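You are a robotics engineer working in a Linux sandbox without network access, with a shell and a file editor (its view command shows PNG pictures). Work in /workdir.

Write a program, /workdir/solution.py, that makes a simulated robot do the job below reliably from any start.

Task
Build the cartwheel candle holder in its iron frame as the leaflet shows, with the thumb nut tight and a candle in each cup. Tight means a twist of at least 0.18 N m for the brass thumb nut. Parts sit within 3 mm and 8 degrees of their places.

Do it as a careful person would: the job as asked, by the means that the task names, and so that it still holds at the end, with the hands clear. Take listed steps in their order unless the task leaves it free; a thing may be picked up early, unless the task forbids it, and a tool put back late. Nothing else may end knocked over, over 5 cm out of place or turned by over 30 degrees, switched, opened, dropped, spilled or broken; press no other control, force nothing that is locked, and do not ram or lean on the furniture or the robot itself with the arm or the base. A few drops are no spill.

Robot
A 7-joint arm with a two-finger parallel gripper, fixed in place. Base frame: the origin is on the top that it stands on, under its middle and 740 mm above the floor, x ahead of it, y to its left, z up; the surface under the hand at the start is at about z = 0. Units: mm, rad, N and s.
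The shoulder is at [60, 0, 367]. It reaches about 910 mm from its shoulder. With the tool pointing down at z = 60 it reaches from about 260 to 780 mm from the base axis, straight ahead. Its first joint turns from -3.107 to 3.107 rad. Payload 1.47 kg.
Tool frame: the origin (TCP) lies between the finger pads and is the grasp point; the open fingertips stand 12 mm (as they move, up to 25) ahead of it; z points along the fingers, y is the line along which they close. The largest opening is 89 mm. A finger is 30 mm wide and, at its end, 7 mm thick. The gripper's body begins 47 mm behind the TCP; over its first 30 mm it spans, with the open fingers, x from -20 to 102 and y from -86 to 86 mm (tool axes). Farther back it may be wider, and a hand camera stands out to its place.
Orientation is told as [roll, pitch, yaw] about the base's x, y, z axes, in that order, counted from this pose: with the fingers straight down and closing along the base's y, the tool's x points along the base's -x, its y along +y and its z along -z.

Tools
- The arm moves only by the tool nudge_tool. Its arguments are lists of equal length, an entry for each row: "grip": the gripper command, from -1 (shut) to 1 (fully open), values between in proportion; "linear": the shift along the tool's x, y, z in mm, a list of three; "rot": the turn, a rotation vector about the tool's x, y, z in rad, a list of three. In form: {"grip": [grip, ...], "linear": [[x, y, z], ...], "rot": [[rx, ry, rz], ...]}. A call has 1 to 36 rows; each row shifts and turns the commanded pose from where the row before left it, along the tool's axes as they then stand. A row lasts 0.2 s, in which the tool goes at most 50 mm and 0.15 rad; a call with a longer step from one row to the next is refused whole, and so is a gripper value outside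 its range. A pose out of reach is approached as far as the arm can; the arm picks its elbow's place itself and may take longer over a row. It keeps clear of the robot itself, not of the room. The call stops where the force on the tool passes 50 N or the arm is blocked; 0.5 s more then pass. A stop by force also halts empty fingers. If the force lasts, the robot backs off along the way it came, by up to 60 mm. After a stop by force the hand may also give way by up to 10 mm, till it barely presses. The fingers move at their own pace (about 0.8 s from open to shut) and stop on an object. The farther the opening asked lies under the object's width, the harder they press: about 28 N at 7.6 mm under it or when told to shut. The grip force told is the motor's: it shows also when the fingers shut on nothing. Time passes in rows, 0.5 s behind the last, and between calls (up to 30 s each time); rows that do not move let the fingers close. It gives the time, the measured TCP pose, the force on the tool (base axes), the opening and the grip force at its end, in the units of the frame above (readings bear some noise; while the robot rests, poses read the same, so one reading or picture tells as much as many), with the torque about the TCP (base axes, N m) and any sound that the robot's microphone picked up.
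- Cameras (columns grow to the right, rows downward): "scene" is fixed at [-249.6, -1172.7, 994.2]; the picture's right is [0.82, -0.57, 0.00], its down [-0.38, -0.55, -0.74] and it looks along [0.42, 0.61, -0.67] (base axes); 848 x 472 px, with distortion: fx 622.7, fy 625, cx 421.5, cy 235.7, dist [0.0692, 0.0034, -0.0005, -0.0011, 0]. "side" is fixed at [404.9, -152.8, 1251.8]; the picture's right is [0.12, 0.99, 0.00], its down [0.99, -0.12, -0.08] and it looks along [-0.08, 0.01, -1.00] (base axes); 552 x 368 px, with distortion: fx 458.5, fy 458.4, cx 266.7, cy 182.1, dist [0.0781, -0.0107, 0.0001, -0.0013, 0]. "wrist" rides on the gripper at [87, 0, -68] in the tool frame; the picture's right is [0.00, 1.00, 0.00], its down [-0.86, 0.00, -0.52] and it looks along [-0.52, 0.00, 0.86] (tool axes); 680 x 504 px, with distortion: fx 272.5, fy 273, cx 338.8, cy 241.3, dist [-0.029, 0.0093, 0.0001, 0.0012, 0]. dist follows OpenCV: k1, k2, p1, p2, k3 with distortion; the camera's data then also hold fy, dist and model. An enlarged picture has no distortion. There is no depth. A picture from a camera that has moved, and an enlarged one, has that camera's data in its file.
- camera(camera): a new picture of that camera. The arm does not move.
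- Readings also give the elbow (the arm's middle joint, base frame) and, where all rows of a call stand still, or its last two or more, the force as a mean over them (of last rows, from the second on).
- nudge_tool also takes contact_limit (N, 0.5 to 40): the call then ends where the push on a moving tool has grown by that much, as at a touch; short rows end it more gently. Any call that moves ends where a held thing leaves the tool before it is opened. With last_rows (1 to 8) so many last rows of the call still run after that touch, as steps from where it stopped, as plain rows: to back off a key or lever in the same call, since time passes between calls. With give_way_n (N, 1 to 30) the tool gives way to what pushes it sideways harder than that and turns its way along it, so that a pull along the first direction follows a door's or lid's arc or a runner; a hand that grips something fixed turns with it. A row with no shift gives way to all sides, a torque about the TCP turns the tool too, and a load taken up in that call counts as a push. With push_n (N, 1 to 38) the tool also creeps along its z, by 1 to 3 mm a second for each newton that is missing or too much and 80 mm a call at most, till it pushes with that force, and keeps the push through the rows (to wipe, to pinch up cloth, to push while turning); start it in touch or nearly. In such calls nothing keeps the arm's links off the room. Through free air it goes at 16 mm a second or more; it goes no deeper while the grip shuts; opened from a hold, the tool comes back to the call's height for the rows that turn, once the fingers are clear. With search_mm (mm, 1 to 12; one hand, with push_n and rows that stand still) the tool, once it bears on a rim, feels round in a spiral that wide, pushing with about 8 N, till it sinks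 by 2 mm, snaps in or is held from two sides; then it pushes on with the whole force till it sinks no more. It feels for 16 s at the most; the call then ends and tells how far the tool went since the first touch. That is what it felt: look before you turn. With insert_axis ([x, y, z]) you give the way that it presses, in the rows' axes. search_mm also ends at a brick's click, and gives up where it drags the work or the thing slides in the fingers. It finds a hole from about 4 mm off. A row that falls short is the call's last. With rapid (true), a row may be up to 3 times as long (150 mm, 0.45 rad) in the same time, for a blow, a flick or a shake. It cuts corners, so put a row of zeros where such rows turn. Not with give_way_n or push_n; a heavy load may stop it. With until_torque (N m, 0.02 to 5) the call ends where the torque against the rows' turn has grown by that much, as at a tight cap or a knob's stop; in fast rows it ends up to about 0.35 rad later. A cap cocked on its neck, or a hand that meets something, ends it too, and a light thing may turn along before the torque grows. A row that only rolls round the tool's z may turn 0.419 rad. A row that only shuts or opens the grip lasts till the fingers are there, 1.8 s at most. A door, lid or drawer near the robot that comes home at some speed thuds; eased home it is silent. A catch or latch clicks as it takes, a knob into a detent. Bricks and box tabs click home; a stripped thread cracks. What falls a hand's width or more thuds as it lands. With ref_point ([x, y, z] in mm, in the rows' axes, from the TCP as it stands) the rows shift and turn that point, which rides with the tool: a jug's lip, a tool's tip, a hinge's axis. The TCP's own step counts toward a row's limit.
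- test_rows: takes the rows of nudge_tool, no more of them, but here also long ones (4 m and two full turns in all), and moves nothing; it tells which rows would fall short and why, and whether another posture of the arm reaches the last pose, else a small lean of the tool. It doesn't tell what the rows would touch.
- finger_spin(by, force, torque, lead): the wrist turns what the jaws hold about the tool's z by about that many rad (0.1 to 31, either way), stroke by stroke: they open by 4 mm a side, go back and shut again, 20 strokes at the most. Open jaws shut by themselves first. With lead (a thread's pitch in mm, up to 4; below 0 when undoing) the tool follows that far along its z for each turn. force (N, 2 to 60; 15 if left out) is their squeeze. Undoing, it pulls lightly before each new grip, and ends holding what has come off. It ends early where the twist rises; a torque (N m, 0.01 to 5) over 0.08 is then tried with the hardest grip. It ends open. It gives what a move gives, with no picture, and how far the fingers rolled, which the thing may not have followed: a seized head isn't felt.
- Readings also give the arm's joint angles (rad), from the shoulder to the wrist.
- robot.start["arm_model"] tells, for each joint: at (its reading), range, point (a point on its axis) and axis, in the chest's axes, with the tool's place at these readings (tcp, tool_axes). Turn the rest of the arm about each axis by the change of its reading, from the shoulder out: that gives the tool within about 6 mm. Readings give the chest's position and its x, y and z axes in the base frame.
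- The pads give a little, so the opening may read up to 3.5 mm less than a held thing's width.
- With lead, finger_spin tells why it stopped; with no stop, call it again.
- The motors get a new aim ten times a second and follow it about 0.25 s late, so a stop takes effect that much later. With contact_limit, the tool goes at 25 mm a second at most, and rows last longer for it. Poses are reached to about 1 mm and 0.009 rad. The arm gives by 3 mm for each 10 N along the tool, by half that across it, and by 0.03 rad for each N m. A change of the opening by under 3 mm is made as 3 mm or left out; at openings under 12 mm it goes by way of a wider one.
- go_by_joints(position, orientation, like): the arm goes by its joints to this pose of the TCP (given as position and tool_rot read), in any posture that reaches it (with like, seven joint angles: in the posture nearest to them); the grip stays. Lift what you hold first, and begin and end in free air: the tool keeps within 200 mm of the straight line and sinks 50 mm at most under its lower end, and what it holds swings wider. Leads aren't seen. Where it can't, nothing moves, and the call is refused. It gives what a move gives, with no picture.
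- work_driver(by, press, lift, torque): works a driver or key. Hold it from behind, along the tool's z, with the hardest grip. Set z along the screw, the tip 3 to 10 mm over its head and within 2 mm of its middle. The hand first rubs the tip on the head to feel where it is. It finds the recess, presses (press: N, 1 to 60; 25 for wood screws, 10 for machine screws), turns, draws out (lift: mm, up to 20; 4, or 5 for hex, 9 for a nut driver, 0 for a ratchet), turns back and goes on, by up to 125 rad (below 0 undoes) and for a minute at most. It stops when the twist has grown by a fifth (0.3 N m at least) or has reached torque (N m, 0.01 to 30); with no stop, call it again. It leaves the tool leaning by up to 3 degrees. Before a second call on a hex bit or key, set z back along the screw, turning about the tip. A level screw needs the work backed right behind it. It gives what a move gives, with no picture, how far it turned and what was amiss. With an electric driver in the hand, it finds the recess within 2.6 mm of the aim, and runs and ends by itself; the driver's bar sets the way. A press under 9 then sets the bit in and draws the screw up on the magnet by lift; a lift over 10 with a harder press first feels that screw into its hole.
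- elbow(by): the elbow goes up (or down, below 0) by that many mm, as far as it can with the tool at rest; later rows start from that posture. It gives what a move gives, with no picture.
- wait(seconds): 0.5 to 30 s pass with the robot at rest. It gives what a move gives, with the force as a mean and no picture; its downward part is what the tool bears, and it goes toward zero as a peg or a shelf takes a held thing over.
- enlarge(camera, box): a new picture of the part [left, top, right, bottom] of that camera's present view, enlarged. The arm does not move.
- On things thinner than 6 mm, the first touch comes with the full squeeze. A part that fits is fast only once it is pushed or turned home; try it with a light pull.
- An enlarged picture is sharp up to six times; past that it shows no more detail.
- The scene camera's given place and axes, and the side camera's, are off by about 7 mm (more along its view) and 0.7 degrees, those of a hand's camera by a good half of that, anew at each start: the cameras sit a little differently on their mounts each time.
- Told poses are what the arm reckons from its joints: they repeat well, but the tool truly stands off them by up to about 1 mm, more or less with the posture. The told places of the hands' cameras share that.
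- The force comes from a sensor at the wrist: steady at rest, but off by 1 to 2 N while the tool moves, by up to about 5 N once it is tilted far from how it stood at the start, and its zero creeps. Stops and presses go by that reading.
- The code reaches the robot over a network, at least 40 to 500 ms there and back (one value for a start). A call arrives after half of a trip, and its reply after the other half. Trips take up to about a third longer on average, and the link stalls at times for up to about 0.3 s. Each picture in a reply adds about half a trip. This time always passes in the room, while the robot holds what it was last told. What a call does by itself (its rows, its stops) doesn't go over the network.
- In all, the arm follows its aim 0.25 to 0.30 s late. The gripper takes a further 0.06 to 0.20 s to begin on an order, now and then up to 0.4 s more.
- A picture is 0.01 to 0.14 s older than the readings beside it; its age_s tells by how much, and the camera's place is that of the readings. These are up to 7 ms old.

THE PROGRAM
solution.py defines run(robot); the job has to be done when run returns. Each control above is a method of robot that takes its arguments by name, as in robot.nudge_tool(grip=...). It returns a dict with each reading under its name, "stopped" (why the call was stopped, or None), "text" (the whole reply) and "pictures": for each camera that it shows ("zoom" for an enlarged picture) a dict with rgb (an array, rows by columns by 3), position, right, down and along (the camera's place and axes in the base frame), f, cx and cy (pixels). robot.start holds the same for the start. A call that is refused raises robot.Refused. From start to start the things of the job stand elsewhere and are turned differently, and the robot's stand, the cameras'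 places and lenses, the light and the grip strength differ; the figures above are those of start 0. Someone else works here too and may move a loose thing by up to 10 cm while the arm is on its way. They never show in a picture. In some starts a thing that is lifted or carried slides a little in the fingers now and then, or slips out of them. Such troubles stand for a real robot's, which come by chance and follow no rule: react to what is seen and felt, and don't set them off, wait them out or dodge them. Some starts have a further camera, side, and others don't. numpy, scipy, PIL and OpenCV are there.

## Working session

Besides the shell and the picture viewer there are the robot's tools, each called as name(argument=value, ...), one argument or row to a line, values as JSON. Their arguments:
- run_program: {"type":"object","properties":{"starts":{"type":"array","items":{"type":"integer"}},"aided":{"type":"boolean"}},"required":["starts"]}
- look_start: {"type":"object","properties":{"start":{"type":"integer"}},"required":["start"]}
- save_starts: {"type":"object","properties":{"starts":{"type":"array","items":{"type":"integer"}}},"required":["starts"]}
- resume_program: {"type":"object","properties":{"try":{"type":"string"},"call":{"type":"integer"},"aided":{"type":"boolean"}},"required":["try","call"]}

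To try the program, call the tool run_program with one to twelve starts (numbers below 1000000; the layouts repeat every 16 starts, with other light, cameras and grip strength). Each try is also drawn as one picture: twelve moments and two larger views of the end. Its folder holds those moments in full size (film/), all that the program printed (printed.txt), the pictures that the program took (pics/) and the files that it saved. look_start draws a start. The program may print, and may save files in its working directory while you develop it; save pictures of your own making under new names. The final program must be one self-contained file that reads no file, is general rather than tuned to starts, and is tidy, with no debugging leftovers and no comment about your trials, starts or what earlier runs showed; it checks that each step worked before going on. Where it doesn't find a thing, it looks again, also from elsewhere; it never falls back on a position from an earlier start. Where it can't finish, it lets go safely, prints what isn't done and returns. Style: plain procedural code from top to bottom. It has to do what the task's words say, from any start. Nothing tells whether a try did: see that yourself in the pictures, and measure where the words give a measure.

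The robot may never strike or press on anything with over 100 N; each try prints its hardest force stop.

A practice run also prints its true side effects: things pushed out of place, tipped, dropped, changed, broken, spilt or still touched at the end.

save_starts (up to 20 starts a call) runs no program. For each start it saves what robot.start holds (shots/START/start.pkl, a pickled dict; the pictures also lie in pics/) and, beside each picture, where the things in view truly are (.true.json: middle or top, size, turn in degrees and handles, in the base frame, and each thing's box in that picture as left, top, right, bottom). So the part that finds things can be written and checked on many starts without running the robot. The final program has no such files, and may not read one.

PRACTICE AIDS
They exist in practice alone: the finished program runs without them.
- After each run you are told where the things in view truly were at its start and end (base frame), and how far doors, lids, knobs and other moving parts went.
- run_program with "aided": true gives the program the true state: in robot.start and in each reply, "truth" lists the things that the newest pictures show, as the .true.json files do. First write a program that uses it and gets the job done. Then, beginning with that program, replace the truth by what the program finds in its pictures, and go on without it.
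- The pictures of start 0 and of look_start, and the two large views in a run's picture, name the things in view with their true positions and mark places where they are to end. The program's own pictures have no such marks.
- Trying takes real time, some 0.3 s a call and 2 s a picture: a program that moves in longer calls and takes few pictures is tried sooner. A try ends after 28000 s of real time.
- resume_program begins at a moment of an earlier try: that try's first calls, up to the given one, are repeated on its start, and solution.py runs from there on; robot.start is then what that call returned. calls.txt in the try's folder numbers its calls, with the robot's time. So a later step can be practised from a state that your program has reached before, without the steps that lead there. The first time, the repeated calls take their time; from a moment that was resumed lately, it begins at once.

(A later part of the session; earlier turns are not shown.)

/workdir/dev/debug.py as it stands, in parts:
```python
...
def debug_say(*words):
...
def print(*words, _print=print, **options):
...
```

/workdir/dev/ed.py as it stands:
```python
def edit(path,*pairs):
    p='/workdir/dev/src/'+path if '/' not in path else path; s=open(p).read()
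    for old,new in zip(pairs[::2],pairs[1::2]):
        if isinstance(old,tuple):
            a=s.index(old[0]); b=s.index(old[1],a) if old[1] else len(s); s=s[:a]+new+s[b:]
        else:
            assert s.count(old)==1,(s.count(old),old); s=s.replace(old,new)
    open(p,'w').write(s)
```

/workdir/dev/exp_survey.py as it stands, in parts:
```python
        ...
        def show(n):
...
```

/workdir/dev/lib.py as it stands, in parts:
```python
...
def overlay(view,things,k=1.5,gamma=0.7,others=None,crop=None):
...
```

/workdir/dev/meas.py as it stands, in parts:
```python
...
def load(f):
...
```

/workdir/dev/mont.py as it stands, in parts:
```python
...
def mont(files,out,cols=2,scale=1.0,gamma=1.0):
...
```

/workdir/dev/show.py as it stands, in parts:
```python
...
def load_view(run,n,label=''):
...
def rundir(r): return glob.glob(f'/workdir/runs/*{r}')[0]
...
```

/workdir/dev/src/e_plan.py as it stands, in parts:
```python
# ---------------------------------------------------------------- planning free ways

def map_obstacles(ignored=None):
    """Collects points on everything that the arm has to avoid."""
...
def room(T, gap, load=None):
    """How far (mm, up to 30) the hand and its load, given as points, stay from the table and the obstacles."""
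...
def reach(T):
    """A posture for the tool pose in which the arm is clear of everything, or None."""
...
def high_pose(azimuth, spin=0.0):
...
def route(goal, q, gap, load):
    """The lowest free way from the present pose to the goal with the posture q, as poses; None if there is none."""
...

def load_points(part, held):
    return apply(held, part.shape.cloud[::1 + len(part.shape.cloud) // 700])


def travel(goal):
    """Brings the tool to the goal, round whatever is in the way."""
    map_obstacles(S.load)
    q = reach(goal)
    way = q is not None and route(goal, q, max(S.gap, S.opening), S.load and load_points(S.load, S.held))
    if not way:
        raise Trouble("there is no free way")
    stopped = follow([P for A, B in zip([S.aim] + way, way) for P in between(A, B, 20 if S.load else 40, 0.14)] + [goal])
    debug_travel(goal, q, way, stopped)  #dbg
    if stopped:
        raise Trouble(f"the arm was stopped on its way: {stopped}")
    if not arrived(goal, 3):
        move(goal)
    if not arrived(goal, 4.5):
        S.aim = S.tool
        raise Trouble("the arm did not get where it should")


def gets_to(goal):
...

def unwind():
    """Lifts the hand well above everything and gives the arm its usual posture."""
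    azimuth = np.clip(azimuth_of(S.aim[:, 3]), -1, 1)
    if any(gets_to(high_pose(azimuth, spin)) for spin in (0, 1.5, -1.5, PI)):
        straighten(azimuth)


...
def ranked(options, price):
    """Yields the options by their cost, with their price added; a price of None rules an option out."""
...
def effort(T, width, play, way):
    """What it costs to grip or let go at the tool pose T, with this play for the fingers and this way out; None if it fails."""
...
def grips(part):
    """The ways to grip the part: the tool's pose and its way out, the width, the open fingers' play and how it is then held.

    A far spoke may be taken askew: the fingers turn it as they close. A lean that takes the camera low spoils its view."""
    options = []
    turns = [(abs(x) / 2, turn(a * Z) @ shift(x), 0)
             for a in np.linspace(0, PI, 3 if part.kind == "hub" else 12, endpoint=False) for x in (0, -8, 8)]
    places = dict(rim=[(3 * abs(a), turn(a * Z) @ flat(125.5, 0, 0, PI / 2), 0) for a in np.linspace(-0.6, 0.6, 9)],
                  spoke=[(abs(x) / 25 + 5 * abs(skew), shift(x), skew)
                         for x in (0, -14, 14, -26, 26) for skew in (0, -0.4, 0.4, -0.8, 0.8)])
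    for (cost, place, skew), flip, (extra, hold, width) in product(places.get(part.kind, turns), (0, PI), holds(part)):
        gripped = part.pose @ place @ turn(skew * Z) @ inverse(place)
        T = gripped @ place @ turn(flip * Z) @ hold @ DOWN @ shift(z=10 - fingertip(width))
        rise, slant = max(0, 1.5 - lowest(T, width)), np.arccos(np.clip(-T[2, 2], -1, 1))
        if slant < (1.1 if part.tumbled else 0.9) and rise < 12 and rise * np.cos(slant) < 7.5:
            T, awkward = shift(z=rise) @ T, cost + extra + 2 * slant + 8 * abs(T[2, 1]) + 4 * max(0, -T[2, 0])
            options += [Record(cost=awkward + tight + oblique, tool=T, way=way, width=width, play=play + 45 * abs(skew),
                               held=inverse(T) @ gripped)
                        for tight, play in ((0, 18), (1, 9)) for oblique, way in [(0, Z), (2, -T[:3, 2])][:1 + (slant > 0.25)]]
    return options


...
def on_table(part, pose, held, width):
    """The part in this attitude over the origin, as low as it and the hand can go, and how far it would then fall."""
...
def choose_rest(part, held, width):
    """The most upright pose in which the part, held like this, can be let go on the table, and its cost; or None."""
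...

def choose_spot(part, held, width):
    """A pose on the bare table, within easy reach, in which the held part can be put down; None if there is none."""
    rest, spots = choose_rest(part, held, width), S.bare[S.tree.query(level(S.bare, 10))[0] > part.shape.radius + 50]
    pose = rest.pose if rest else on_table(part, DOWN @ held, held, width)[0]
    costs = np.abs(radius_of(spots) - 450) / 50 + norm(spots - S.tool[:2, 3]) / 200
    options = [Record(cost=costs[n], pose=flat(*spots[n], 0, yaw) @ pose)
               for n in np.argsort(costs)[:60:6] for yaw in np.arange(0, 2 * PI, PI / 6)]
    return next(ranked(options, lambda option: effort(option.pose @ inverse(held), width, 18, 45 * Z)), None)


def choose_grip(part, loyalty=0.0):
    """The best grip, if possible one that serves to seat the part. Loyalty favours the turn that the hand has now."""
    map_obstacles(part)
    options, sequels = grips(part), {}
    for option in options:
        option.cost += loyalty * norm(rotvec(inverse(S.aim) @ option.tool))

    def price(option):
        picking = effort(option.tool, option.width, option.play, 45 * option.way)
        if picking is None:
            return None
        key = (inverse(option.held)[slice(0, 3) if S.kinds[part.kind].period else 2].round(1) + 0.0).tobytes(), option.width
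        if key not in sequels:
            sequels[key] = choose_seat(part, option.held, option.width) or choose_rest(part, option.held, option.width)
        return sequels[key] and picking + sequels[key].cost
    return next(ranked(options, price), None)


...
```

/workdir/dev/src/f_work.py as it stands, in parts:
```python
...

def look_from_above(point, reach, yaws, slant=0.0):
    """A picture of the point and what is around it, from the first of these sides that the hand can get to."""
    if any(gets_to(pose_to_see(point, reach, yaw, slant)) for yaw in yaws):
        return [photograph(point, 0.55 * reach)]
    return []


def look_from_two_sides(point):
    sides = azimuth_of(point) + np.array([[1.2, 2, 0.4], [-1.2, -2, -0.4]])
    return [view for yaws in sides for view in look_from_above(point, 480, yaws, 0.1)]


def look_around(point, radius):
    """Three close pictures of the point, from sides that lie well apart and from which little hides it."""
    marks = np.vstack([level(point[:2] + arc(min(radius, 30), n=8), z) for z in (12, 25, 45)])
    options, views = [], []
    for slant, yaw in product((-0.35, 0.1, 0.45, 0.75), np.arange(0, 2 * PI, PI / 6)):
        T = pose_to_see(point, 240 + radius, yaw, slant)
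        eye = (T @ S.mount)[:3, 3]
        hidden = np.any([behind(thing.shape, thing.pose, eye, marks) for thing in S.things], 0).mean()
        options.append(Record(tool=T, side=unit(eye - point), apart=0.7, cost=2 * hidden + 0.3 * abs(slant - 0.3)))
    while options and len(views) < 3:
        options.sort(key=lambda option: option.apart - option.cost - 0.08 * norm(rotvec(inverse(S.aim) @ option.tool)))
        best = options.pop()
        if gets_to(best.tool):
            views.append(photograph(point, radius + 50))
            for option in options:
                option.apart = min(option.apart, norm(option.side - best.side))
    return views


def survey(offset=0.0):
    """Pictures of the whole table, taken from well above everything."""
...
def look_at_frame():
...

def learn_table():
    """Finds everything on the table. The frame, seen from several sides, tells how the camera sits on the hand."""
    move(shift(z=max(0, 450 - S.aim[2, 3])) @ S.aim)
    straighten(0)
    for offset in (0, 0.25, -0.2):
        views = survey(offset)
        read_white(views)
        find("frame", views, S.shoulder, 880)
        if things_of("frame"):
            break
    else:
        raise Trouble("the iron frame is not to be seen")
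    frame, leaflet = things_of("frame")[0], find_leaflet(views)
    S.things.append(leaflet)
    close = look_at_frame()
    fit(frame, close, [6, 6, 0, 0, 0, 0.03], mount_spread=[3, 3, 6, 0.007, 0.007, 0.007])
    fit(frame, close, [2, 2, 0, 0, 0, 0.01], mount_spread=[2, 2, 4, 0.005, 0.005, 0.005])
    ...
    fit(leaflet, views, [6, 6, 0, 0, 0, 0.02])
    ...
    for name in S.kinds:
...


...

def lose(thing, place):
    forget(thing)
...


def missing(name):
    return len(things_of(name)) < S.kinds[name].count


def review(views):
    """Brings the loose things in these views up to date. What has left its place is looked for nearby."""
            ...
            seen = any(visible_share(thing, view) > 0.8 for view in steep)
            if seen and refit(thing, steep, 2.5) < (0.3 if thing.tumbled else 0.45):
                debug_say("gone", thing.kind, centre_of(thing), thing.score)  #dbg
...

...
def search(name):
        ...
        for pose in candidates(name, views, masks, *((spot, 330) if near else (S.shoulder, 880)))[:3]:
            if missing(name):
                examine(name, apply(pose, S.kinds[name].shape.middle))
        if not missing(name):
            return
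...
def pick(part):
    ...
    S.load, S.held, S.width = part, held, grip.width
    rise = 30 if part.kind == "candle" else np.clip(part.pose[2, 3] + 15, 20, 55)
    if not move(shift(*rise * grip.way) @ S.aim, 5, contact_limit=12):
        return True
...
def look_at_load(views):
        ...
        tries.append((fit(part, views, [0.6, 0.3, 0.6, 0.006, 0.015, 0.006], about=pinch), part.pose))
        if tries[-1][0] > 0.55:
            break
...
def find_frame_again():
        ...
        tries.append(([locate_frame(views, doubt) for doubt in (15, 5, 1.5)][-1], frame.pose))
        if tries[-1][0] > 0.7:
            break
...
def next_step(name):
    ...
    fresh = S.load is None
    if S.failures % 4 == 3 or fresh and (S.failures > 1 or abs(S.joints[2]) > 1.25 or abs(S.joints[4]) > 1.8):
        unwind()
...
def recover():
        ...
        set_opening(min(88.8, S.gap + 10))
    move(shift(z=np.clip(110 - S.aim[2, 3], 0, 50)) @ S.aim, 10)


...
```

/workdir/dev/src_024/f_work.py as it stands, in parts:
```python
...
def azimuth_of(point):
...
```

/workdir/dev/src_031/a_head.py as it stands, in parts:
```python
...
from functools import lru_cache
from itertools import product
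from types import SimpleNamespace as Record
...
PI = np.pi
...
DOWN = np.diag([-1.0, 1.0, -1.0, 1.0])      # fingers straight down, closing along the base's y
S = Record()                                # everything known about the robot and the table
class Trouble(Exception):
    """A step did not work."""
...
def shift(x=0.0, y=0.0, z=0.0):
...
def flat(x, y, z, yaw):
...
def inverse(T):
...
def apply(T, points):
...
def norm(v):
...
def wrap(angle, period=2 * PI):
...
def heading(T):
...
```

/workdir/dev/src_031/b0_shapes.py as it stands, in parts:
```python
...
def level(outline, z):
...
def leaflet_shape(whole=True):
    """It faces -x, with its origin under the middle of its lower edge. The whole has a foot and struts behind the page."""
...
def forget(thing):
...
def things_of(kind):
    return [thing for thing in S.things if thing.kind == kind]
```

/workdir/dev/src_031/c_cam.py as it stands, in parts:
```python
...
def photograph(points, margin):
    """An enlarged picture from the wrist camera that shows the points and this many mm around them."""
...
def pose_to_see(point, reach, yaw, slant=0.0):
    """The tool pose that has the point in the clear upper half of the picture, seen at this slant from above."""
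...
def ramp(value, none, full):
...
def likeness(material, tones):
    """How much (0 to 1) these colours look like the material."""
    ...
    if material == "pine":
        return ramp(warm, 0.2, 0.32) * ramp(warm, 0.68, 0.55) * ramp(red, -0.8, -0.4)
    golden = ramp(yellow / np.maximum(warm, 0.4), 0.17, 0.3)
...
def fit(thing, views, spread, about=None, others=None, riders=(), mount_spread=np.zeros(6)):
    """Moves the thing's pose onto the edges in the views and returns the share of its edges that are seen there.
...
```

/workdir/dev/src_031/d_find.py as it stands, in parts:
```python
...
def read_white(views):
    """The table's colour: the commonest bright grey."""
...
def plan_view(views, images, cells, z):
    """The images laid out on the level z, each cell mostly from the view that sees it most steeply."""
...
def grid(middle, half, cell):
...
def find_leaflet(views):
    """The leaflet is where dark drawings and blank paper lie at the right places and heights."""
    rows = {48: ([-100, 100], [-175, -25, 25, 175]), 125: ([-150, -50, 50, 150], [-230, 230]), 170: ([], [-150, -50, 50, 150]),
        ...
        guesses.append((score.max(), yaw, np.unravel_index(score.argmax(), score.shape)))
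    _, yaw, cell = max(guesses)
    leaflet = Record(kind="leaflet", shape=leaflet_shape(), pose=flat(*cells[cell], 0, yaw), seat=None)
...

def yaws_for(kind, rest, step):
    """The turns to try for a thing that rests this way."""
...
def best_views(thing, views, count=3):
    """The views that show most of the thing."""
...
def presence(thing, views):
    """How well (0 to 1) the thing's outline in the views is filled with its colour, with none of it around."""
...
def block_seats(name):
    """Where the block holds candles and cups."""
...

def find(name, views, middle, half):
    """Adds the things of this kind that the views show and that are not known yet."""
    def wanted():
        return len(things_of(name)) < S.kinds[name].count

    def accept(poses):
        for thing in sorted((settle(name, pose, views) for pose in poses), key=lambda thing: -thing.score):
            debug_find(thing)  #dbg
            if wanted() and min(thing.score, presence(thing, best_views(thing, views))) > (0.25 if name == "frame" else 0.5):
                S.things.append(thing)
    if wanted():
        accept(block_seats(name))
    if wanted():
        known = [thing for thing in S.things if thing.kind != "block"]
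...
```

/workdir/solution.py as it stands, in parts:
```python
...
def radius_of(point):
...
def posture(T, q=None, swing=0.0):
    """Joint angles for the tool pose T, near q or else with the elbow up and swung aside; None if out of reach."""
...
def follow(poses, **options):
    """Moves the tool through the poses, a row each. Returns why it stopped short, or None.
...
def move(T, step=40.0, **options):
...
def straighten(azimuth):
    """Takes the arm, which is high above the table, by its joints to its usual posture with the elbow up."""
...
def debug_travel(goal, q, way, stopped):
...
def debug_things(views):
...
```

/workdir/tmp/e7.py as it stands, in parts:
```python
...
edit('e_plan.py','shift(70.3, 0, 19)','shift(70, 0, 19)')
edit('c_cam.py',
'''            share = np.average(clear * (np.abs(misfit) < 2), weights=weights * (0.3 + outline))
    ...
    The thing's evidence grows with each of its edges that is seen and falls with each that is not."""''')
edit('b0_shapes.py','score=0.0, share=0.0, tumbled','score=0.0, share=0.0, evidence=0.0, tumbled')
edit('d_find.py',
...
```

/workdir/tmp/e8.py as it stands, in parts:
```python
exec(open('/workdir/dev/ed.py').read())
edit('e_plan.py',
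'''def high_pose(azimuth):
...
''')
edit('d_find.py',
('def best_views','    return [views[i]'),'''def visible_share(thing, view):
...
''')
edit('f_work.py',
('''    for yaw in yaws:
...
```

View /workdir/tmp/m.png

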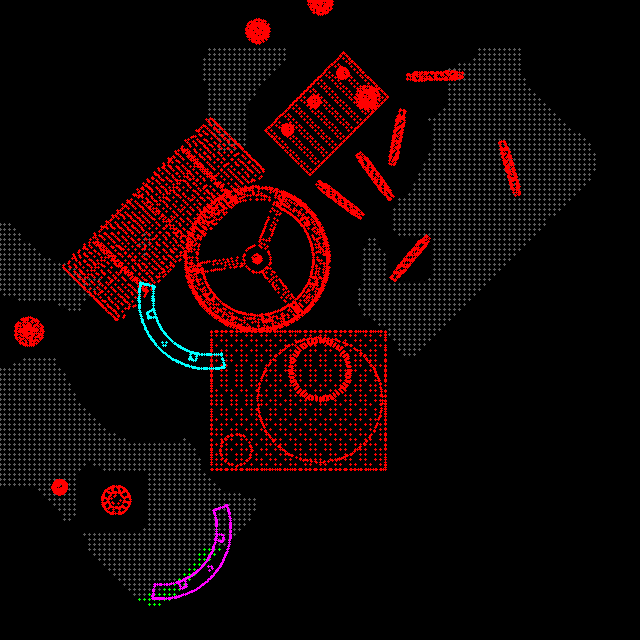

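```bash
cd /workdir; export OMP_NUM_THREADS=1 OPENBLAS_NUM_THREADS=1; cat > tmp/t22.py <<'E'
__name__='x'
exec(open('/workdir/dev/show.py').read())
run=rundir(sys.argv[1])
load_view(run,15); things=S.things; mount=S.mount; white=S.white
V=[load_view(run,n) for n in range(1,9)]; S.things=things; S.mount=mount; S.white=white
L=things_of('leaflet')[0]; print(L.pose[:3,3],heading(L.pose))
mont([overlay(V[n],[L,things_of('frame')[0]],k=1) for n in (3,4,5,6)],'/workdir/tmp/m.png',2)
E
python3 tmp/t22.py 038_start42
```

```text
[417.84 369.26   0.  ] -2.348254322466354
```

View /workdir/tmp/m.png

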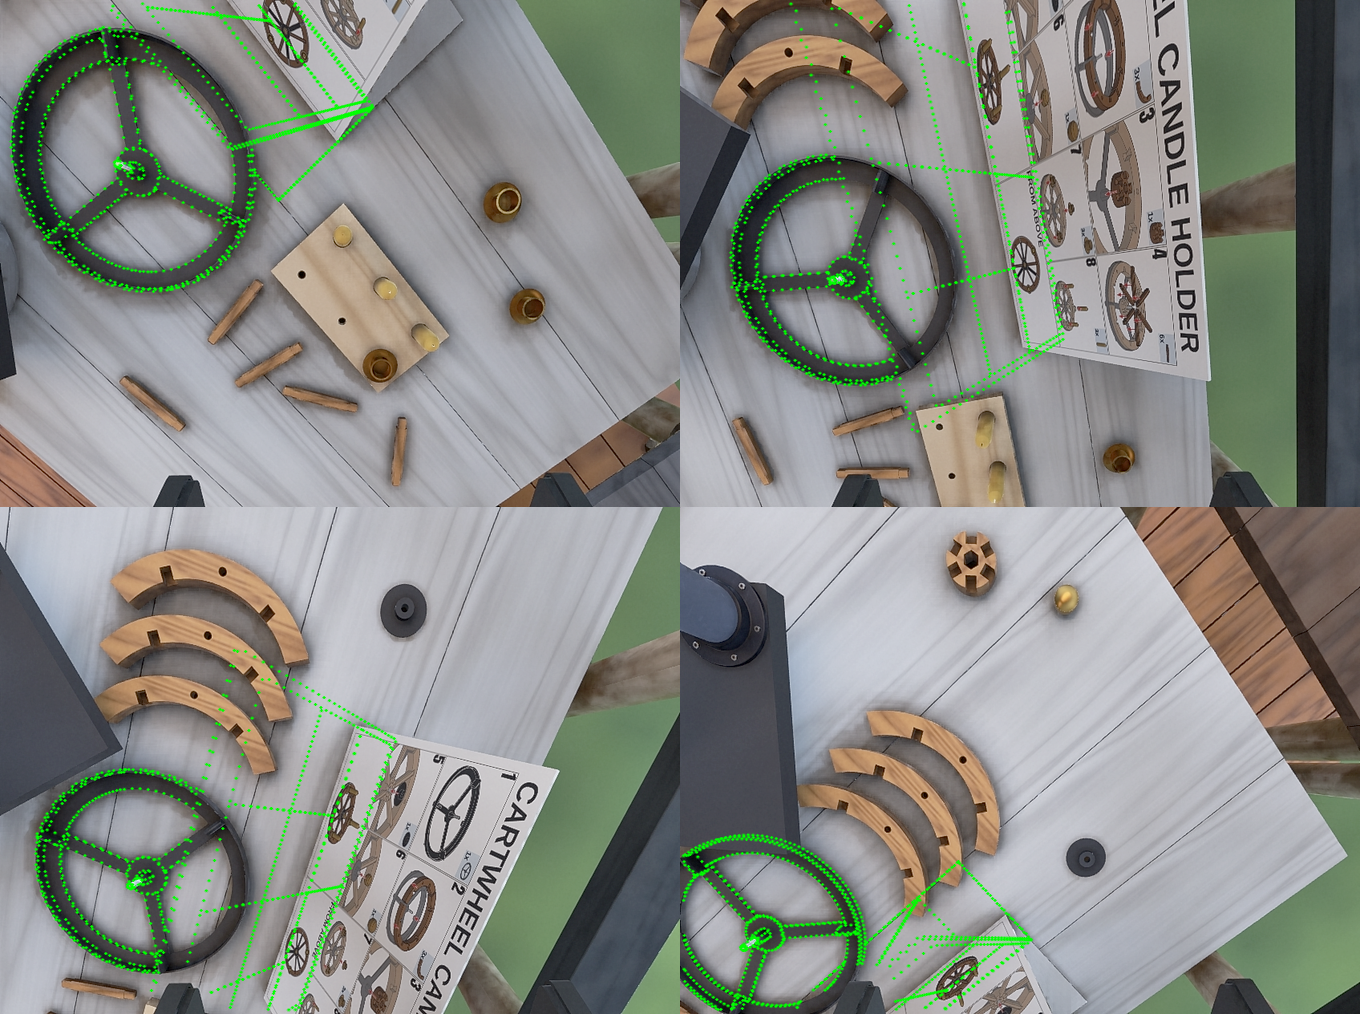

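```bash
cd /workdir; export OMP_NUM_THREADS=1 OPENBLAS_NUM_THREADS=1; cat > tmp/e1.py <<'E'
exec(open('/workdir/dev/ed.py').read())
edit('d_find.py',
('    _, yaw, cell = max(guesses)','def yaws_for('),
'''    tries = []
    for score, yaw, cell in sorted(guesses, reverse=True):
        if len(tries) < 6 and all(abs(wrap(yaw - heading(tried.pose))) > 0.25 for tried in tries):
            tries.append(Record(kind="leaflet", shape=leaflet_shape(), pose=flat(*cells[cell], 0, yaw), seat=None, evidence=0))
            for doubt in (8, 4, 2):
                share = fit(tries[-1], views, [doubt, doubt, 0, 0, 0, doubt / 200])
            debug_say("leaflet", tries[-1].pose[:2, 3], yaw, score, share, tries[-1].evidence)  #dbg
    return max(tries, key=lambda tried: tried.evidence)


''',
'''    """The leaflet is where dark drawings and blank paper lie at the right places and heights."""''',
'''    """The leaflet is where dark drawings and blank paper lie at the right places and heights, and where its edges fit."""''',
)
E
python3 tmp/e1.py; cat > tmp/t23.py <<'E'
__name__='x'
exec(open('/workdir/dev/show.py').read())
import time
for run in sorted(glob.glob('/workdir/runs/0[23]*'))[::-1][int(sys.argv[1])::2]:
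    if not glob.glob(run+'/v008.pkl') or not glob.glob(run+'/v015.pkl') or int(run.split('/')[-1][:3])<24: continue
    load_view(run,15); frame=things_of('frame')[0]; old=things_of('leaflet')[0]; white=S.white
    V=[load_view(run,n) for n in range(1,9)]; S.white=white; S.things=[S.stand,frame]
    out=[]; debug_say=lambda *a: out.append('(%.1f %.2f %.2f %.0f)'%a[2:])
    t=time.time(); L=find_leaflet(V)
    print(run.split('/')[-1],(L.pose-old.pose)[:2,3].round(),round(wrap(heading(L.pose)-heading(old.pose)),2),*out,round(time.time()-t),flush=True)
E
python3 tmp/t23.py 0 > tmp/o0.txt & python3 tmp/t23.py 1 > tmp/o1.txt; wait; cat tmp/o0.txt tmp/o1.txt
```

```text
Traceback (most recent call last):
  File "/workdir/tmp/t23.py", line 9, in <module>
    t=time.time(); L=find_leaflet(V)
                     ~~~~~~~~~~~~^^^
  File "/workdir/dev/src/d_find.py", line 52, in find_leaflet
    cells, inks = grid(S.shoulder, 900, 6), []
                       ^^^^^^^^^^
AttributeError: 'types.SimpleNamespace' object has no attribute 'shoulder'
Traceback (most recent call last):
  File "/workdir/tmp/t23.py", line 9, in <module>
    t=time.time(); L=find_leaflet(V)
                     ~~~~~~~~~~~~^^^
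  File "/workdir/dev/src/d_find.py", line 52, in find_leaflet
    cells, inks = grid(S.shoulder, 900, 6), []
                       ^^^^^^^^^^
AttributeError: 'types.SimpleNamespace' object has no attribute 'shoulder'
```

```bash
cd /workdir; export OMP_NUM_THREADS=1 OPENBLAS_NUM_THREADS=1; sed -i 's/^import time/import time; offline()/' tmp/t23.py; python3 tmp/t23.py 0 > tmp/o0.txt & python3 tmp/t23.py 1 > tmp/o1.txt; wait; cat tmp/o0.txt tmp/o1.txt
```

```text
038_start42 [-43. -35.] 3.14 (-2.3 1.01 0.21 -87) (0.8 0.99 0.36 109) (-1.9 0.84 0.13 -107) (-2.7 0.79 0.10 -139) (-0.3 0.77 0.12 -191) (2.9 0.76 0.11 -189) 7
038_start39 [2. 3.] -0.01 (0.0 1.00 0.41 90) (2.9 0.80 0.13 -138) (2.6 0.77 0.10 -157) (-3.1 0.75 0.17 -108) (-2.8 0.75 0.08 -197) (-1.1 0.75 0.11 -125) 5
037_start29 [-6.  2.] 0.01 (0.8 0.99 0.59 251) (-2.4 0.81 0.18 -87) (-0.3 0.79 0.11 -114) (2.1 0.77 0.13 -98) (-2.9 0.74 0.12 -132) (-2.6 0.74 0.11 -136) 4
031_start15 [-3.  2.] -0.0 (-0.1 0.94 0.50 208) (2.4 0.80 0.15 -116) (3.1 0.79 0.18 -86) (-2.9 0.78 0.11 -138) (-2.4 0.77 0.10 -170) (-1.2 0.77 0.11 -142) 5
031_start13 [-1. -1.] 0.0 (0.8 1.04 0.54 190) (-2.4 0.78 0.16 -96) (2.9 0.77 0.10 -221) (-2.7 0.77 0.10 -147) (-0.3 0.76 0.10 -130) (2.0 0.74 0.10 -190) 5
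030_start9 [2. 4.] 0.01 (-0.0 0.99 0.61 263) (-0.3 0.82 0.11 -106) (-1.0 0.77 0.17 -96) (2.9 0.75 0.13 -109) (-1.3 0.75 0.13 -135) (-3.1 0.75 0.17 -75) 4
030_start11 [-4.  3.] 0.01 (0.1 0.97 0.36 120) (3.1 0.83 0.16 -133) (0.9 0.79 0.15 -142) (-0.3 0.76 0.10 -112) (-1.1 0.75 0.09 -168) (-0.7 0.74 0.11 -133) 5
029_start7 [-2. -3.] -0.01 (0.0 0.97 0.50 227) (2.9 0.81 0.16 -93) (-3.1 0.75 0.21 -38) (-0.3 0.74 0.13 -109) (-2.8 0.74 0.10 -137) (0.6 0.73 0.14 -124) 4
024_start6 [-3. -0.] 0.0 (0.7 1.03 0.54 253) (-0.2 0.79 0.13 -108) (0.5 0.76 0.12 -108) (1.8 0.76 0.10 -168) (-2.3 0.75 0.16 -97) (1.1 0.75 0.09 -174) 5
024_start4 [-3.  1.] 0.0 (0.1 1.02 0.44 131) (-0.9 0.81 0.10 -199) (-3.1 0.81 0.19 -61) (1.8 0.77 0.15 -92) (2.9 0.77 0.10 -132) (-2.5 0.76 0.11 -137) 5
038_start40 [2. 2.] 0.0 (0.7 0.96 0.35 82) (-2.5 0.85 0.13 -123) (-1.9 0.79 0.10 -161) (3.1 0.75 0.12 -128) (2.7 0.74 0.11 -130) (-3.0 0.73 0.10 -128) 8
038_start38 [3. 2.] 0.0 (0.7 1.06 0.56 217) (-0.3 0.78 0.12 -109) (0.5 0.76 0.10 -120) (-2.5 0.75 0.08 -163) (-3.0 0.75 0.12 -123) (1.1 0.75 0.08 -184) 4
031_start14 [-1. -2.] -0.01 (0.1 0.98 0.62 287) (3.1 0.80 0.16 -135) (-2.9 0.79 0.09 -167) (-1.1 0.78 0.10 -157) (2.7 0.75 0.11 -137) (-1.4 0.74 0.19 -63) 4
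031_start12 [-1. -3.] -0.0 (-0.0 1.02 0.51 194) (-0.3 0.77 0.12 -113) (2.7 0.77 0.13 -144) (-0.7 0.77 0.09 -205) (-1.1 0.76 0.09 -164) (-2.8 0.75 0.20 -23) 5
030_start8 [ 2. -0.] -0.0 (0.7 1.00 0.65 299) (-2.5 0.87 0.17 -91) (-1.9 0.83 0.12 -143) (2.7 0.75 0.15 -89) (2.0 0.74 0.10 -181) (-3.1 0.74 0.10 -144) 4
030_start10 [ 1. -2.] -0.0 (0.8 1.01 0.57 235) (-2.3 0.98 0.18 -89) (-1.9 0.84 0.11 -121) (-0.1 0.75 0.09 -254) (2.7 0.74 0.13 -120) (1.9 0.74 0.11 -156) 5
024_start5 [-4.  0.] -0.0 (-0.0 0.95 0.42 154) (3.1 0.93 0.18 -114) (-2.9 0.80 0.13 -158) (-1.1 0.75 0.14 -81) (1.1 0.74 0.11 -143) (2.6 0.73 0.14 -126) 5
024_start1 [-5.  1.] 0.0 (-0.1 0.95 0.41 171) (-3.0 0.83 0.15 -119) (0.4 0.79 0.08 -110) (1.3 0.79 0.12 -118) (-1.5 0.77 0.16 -118) (2.5 0.75 0.12 -143) 5
```

```bash
cd /workdir; cat > tmp/e1.py <<'E'
exec(open('/workdir/dev/ed.py').read())
edit('a_head.py','from itertools import product','from itertools import islice, product')
edit('c_cam.py','ramp(warm, 0.2, 0.32) * ramp(warm, 0.68, 0.55)','ramp(warm, 0.25, 0.35) * ramp(warm, 0.68, 0.55)')
edit('d_find.py',
('def find(name, views, middle, half):','    def wanted'),
'''def least_score(name):
    """The score from which a thing is believed. Thin bars, and what is partly covered by other things, score low."""
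    return dict(frame=0.15, block=0.3).get(name, 0.47)


def find(name, views, middle, half):
    """Adds the things of this kind that the views show and that are not known yet."""
''',
'''    def wanted():
        return len(things_of(name)) < S.kinds[name].count

''','',
'if wanted() and min(thing.score, presence(thing, best_views(thing, views))) > (0.25 if name == "frame" else 0.5):',
'if missing(name) and min(thing.score, presence(thing, best_views(thing, views))) > least_score(name):',
'''    if wanted():
        accept(block_seats(name))
    if wanted():''','''    if missing(name):
        accept(block_seats(name))
    if missing(name):''',
)
edit('b0_shapes.py',
'''    return [thing for thing in S.things if thing.kind == kind]
''','''    return [thing for thing in S.things if thing.kind == kind]


def loose(kind):
    return [thing for thing in things_of(kind) if thing.seat is None and thing is not S.load]


def missing(kind):
    return len(things_of(kind)) < S.kinds[kind].count
''')
edit('e_plan.py',
('def load_points(','    stopped = follow('),
'''def load_points():
    """Points on the held part, in the tool frame; None if the hand is empty."""
    return S.load and apply(S.held, S.load.shape.cloud[::1 + len(S.load.shape.cloud) // 700])


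def way_to(goal):
    map_obstacles(S.load)
    q = reach(goal)
    return q is not None and route(goal, q, max(S.gap, S.opening), load_points())


def travel(goal):
    """Brings the tool to the goal, round whatever is in the way."""
    way = way_to(goal)
    if not way:
        raise Trouble("there is no free way")
''',
'debug_travel(goal, q, way, stopped)','debug_travel(goal, reach(goal), way, stopped)',
('def unwind():','# ------'),
'''def rise(most):
    """Takes the hand straight up, by as much of this as there is room for."""
    map_obstacles(S.load)
    poses = [shift(z=up) @ S.aim for up in np.linspace(0, max(0, most), 2 + int(max(0, most) / 10))]
    rooms = np.minimum([room(T, S.gap, load_points()) for T in poses], 10)
    blocked = np.flatnonzero(np.diff(rooms) < -3)
    move(poses[blocked[0] if len(blocked) else -1], 10 if most < 60 else 30)


def is_twisted():
    return abs(S.joints[2]) > 1.25 or abs(S.joints[4]) > 1.8


def unwind():
    """Lifts the hand well above everything and gives the arm its usual posture."""
    azimuth = np.clip(azimuth_of(S.aim[:, 3]), -1, 1)
    if not any(gets_to(high_pose(azimuth, spin)) for spin in (0, 1.5, -1.5, PI)):
        rise(480 - S.aim[2, 3])
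    if S.tool[2, 3] > 330:
        straighten(azimuth)


''',
('def choose_spot(','def choose_grip('),
'''def choose_spot(part, held, width):
    """A pose on the bare table, within easy reach, in which the held part can be put down; None if there is none."""
    rest, spots = choose_rest(part, held, width), S.bare[S.tree.query(level(S.bare, 10))[0] > 65]
    pose = rest.pose if rest else on_table(part, DOWN @ held, held, width)[0]
    costs = np.abs(radius_of(spots) - 450) / 50 + norm(spots - S.tool[:2, 3]) / 200
    options = [Record(cost=costs[n], pose=flat(*spots[n], 0, yaw) @ pose)
               for n in np.argsort(costs)[:400:8] for yaw in np.arange(0, 2 * PI, PI / 6)]

    def price(option):
        clearance = S.tree.query(apply(option.pose, part.shape.cloud[::20]))[0].min()
        placing = effort(option.pose @ inverse(held), width, 18, 45 * Z) if clearance > 25 else None
        return placing and placing + 3 * ramp(clearance, 70, 25)
    best = islice(ranked(options, price), 0, 60, 5)
    return next((option for option in best if way_to(shift(z=25) @ option.pose @ inverse(held))), None)


''',
)
edit('f_work.py',
('def look_from_above(','def look_from_two_sides'),
'''def look_from(tool, point, margin):
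    """A picture of the point and what is around it from this tool pose, or None if the hand cannot get there."""
    if is_twisted():
        unwind()
    return photograph(point, margin) if gets_to(tool) else None


def look_from_above(point, reach, yaws, slant=0.0):
    """A list with a picture of the point from the first of these sides that the hand can get to."""
    for yaw in yaws:
        view = look_from(pose_to_see(point, reach, yaw, slant), point, 0.55 * reach)
        if view:
            return [view]
    return []


''',
'cost=2 * hidden + 0.3 * abs(slant - 0.3)))','cost=2 * hidden + cramped + 0.3 * abs(slant - 0.3)))',
'        eye = (T @ S.mount)[:3, 3]\n        hidden = np.any','        eye, cramped = (T @ S.mount)[:3, 3], ramp(radius_of(apply(T, -247 * Z)), 300, 180)\n        hidden = np.any',
'''        if gets_to(best.tool):
            views.append(photograph(point, radius + 50))
''','''        view = look_from(best.tool, point, radius + 50)
        if view:
            views.append(view)
''',
('def learn_table():','def lose('),
'''def calibrate(frame, views):
    """The frame, seen from several sides, tells how the camera sits on the hand. Returns the share of its edges seen."""
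    close = look_at_frame()
    fit(frame, close, [6, 6, 0, 0, 0, 0.03], mount_spread=[4, 4, 6, 0.007, 0.007, 0.007])
    fit(frame, close, [2, 2, 0, 0, 0, 0.01], mount_spread=[2, 2, 4, 0.005, 0.005, 0.005])
    return fit(frame, close + views, [1, 1, 0, 0, 0, 0.005], mount_spread=[2, 2, 2, 0.005, 0.005, 0.005])


def map_table(views):
    """Notes where the table is, keeping well away from its edges."""
    map_obstacles()
    cells = grid(S.shoulder, 640, 10)
    table = plan_view(views, [likeness("table", view.tones).astype(np.float32) for view in views], cells, 0)
    table[S.tree.query(np.dstack([cells, 10 + 0 * table]))[0] < 25] = 1
    S.bare = cells[cv2.blur(table, (15, 15)) > 0.9]


def learn_table():
    """Finds everything on the table, if need be in further rounds of pictures from other places."""
    move(shift(z=max(0, 450 - S.aim[2, 3])) @ S.aim)
    straighten(0)
    for offset in (0, 0.25, -0.2):
        views = survey(offset)
        if missing("frame"):
            read_white(views)
            find("frame", views, S.shoulder, 880)
            if missing("frame"):
                continue
            frame, leaflet = things_of("frame")[0], find_leaflet(views)
            S.things.append(leaflet)
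            share = calibrate(frame, views)
            debug_say("calibrated", share)  #dbg
            if share < 0.35:
                forget(frame)
                forget(leaflet)
                continue
            fit(leaflet, views, [6, 6, 0, 0, 0, 0.02])
            S.frame_home = frame.pose[:2, 3]
        for name in S.kinds:
            find(name, views, S.shoulder, 880)
        if not any(missing(name) for name in S.kinds):
            break
    if missing("frame"):
        raise Trouble("the iron frame is not to be seen")
    map_table(views)
    debug_things(views)  #dbg


''',
'''def missing(name):
    return len(things_of(name)) < S.kinds[name].count


''','',
'< (0.3 if thing.tumbled else 0.45):','< (0.3 if thing.tumbled else 0.9 * least_score(name)):',
'        if tries[-1][0] > 0.7:','        if tries[-1][0] > 0.55:',
'''    rise = 30 if part.kind == "candle" else np.clip(part.pose[2, 3] + 15, 20, 55)
    if not move(shift(*rise * grip.way)''','''    lift = 30 if part.kind == "candle" else np.clip(part.pose[2, 3] + 15, 20, 55)
    if not move(shift(*lift * grip.way)''',
'    move(shift(z=np.clip(110 - S.aim[2, 3], 0, 50)) @ S.aim, 10)\n','    rise(min(50, 110 - S.aim[2, 3]))\n',
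'(S.failures > 1 or abs(S.joints[2]) > 1.25 or abs(S.joints[4]) > 1.8)','(S.failures > 1 or is_twisted())',
)
edit('e_plan.py',
'        rise, slant = max(0, 1.5','        up, slant = max(0, 1.5',
'and rise < 12 and rise * np.cos(slant) < 7.5:','and up < 12 and up * np.cos(slant) < 7.5:',
'T, awkward = shift(z=rise) @ T','T, awkward = shift(z=up) @ T')
E
python3 tmp/e1.py; python3 dev/build.py dev; python3 dev/names.py; grep -n "load_points\|def loose" solution.py
```

```text
2013 lines
undefined set()
unused {'debug_overlay', 'debug_load'}
272:def loose(kind):
1007:def load_points():
1015:    return q is not None and route(goal, q, max(S.gap, S.opening), load_points())
1046:    rooms = np.minimum([room(T, S.gap, load_points()) for T in poses], 10)
```

```bash
cd /workdir && ls dev dev/src && wc -l dev/src/* && python3 dev/names.py && ls runs | tail -10
```

```text
dev:
base.py
build.py
cal0.pkl
cals.pkl
debug.py
ed.py
exp_survey.py
kin.py
last.sh
lg.sh
lib.py
m2.py
m3.py
m4.py
m_frame.py
meas.py
mont.py
names.py
nodebug.py
refine.py
resume.py
s.sh
show.py
src
src_024
src_031
sum.sh

dev/src:
a_head.py
b0_shapes.py
b1_hand.py
b_arm.py
c_cam.py
d_find.py
e_plan.py
f_work.py
   78 dev/src/a_head.py
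  201 dev/src/b0_shapes.py
   25 dev/src/b1_hand.py
  125 dev/src/b_arm.py
  207 dev/src/c_cam.py
  252 dev/src/d_find.py
  365 dev/src/e_plan.py
  661 dev/src/f_work.py
 1914 total
undefined set()
unused {'debug_load', 'debug_overlay'}
032_start15
033_start12
034_start12
035_start12
036_start13
037_start29
038_start38
038_start39
038_start40
038_start42
```

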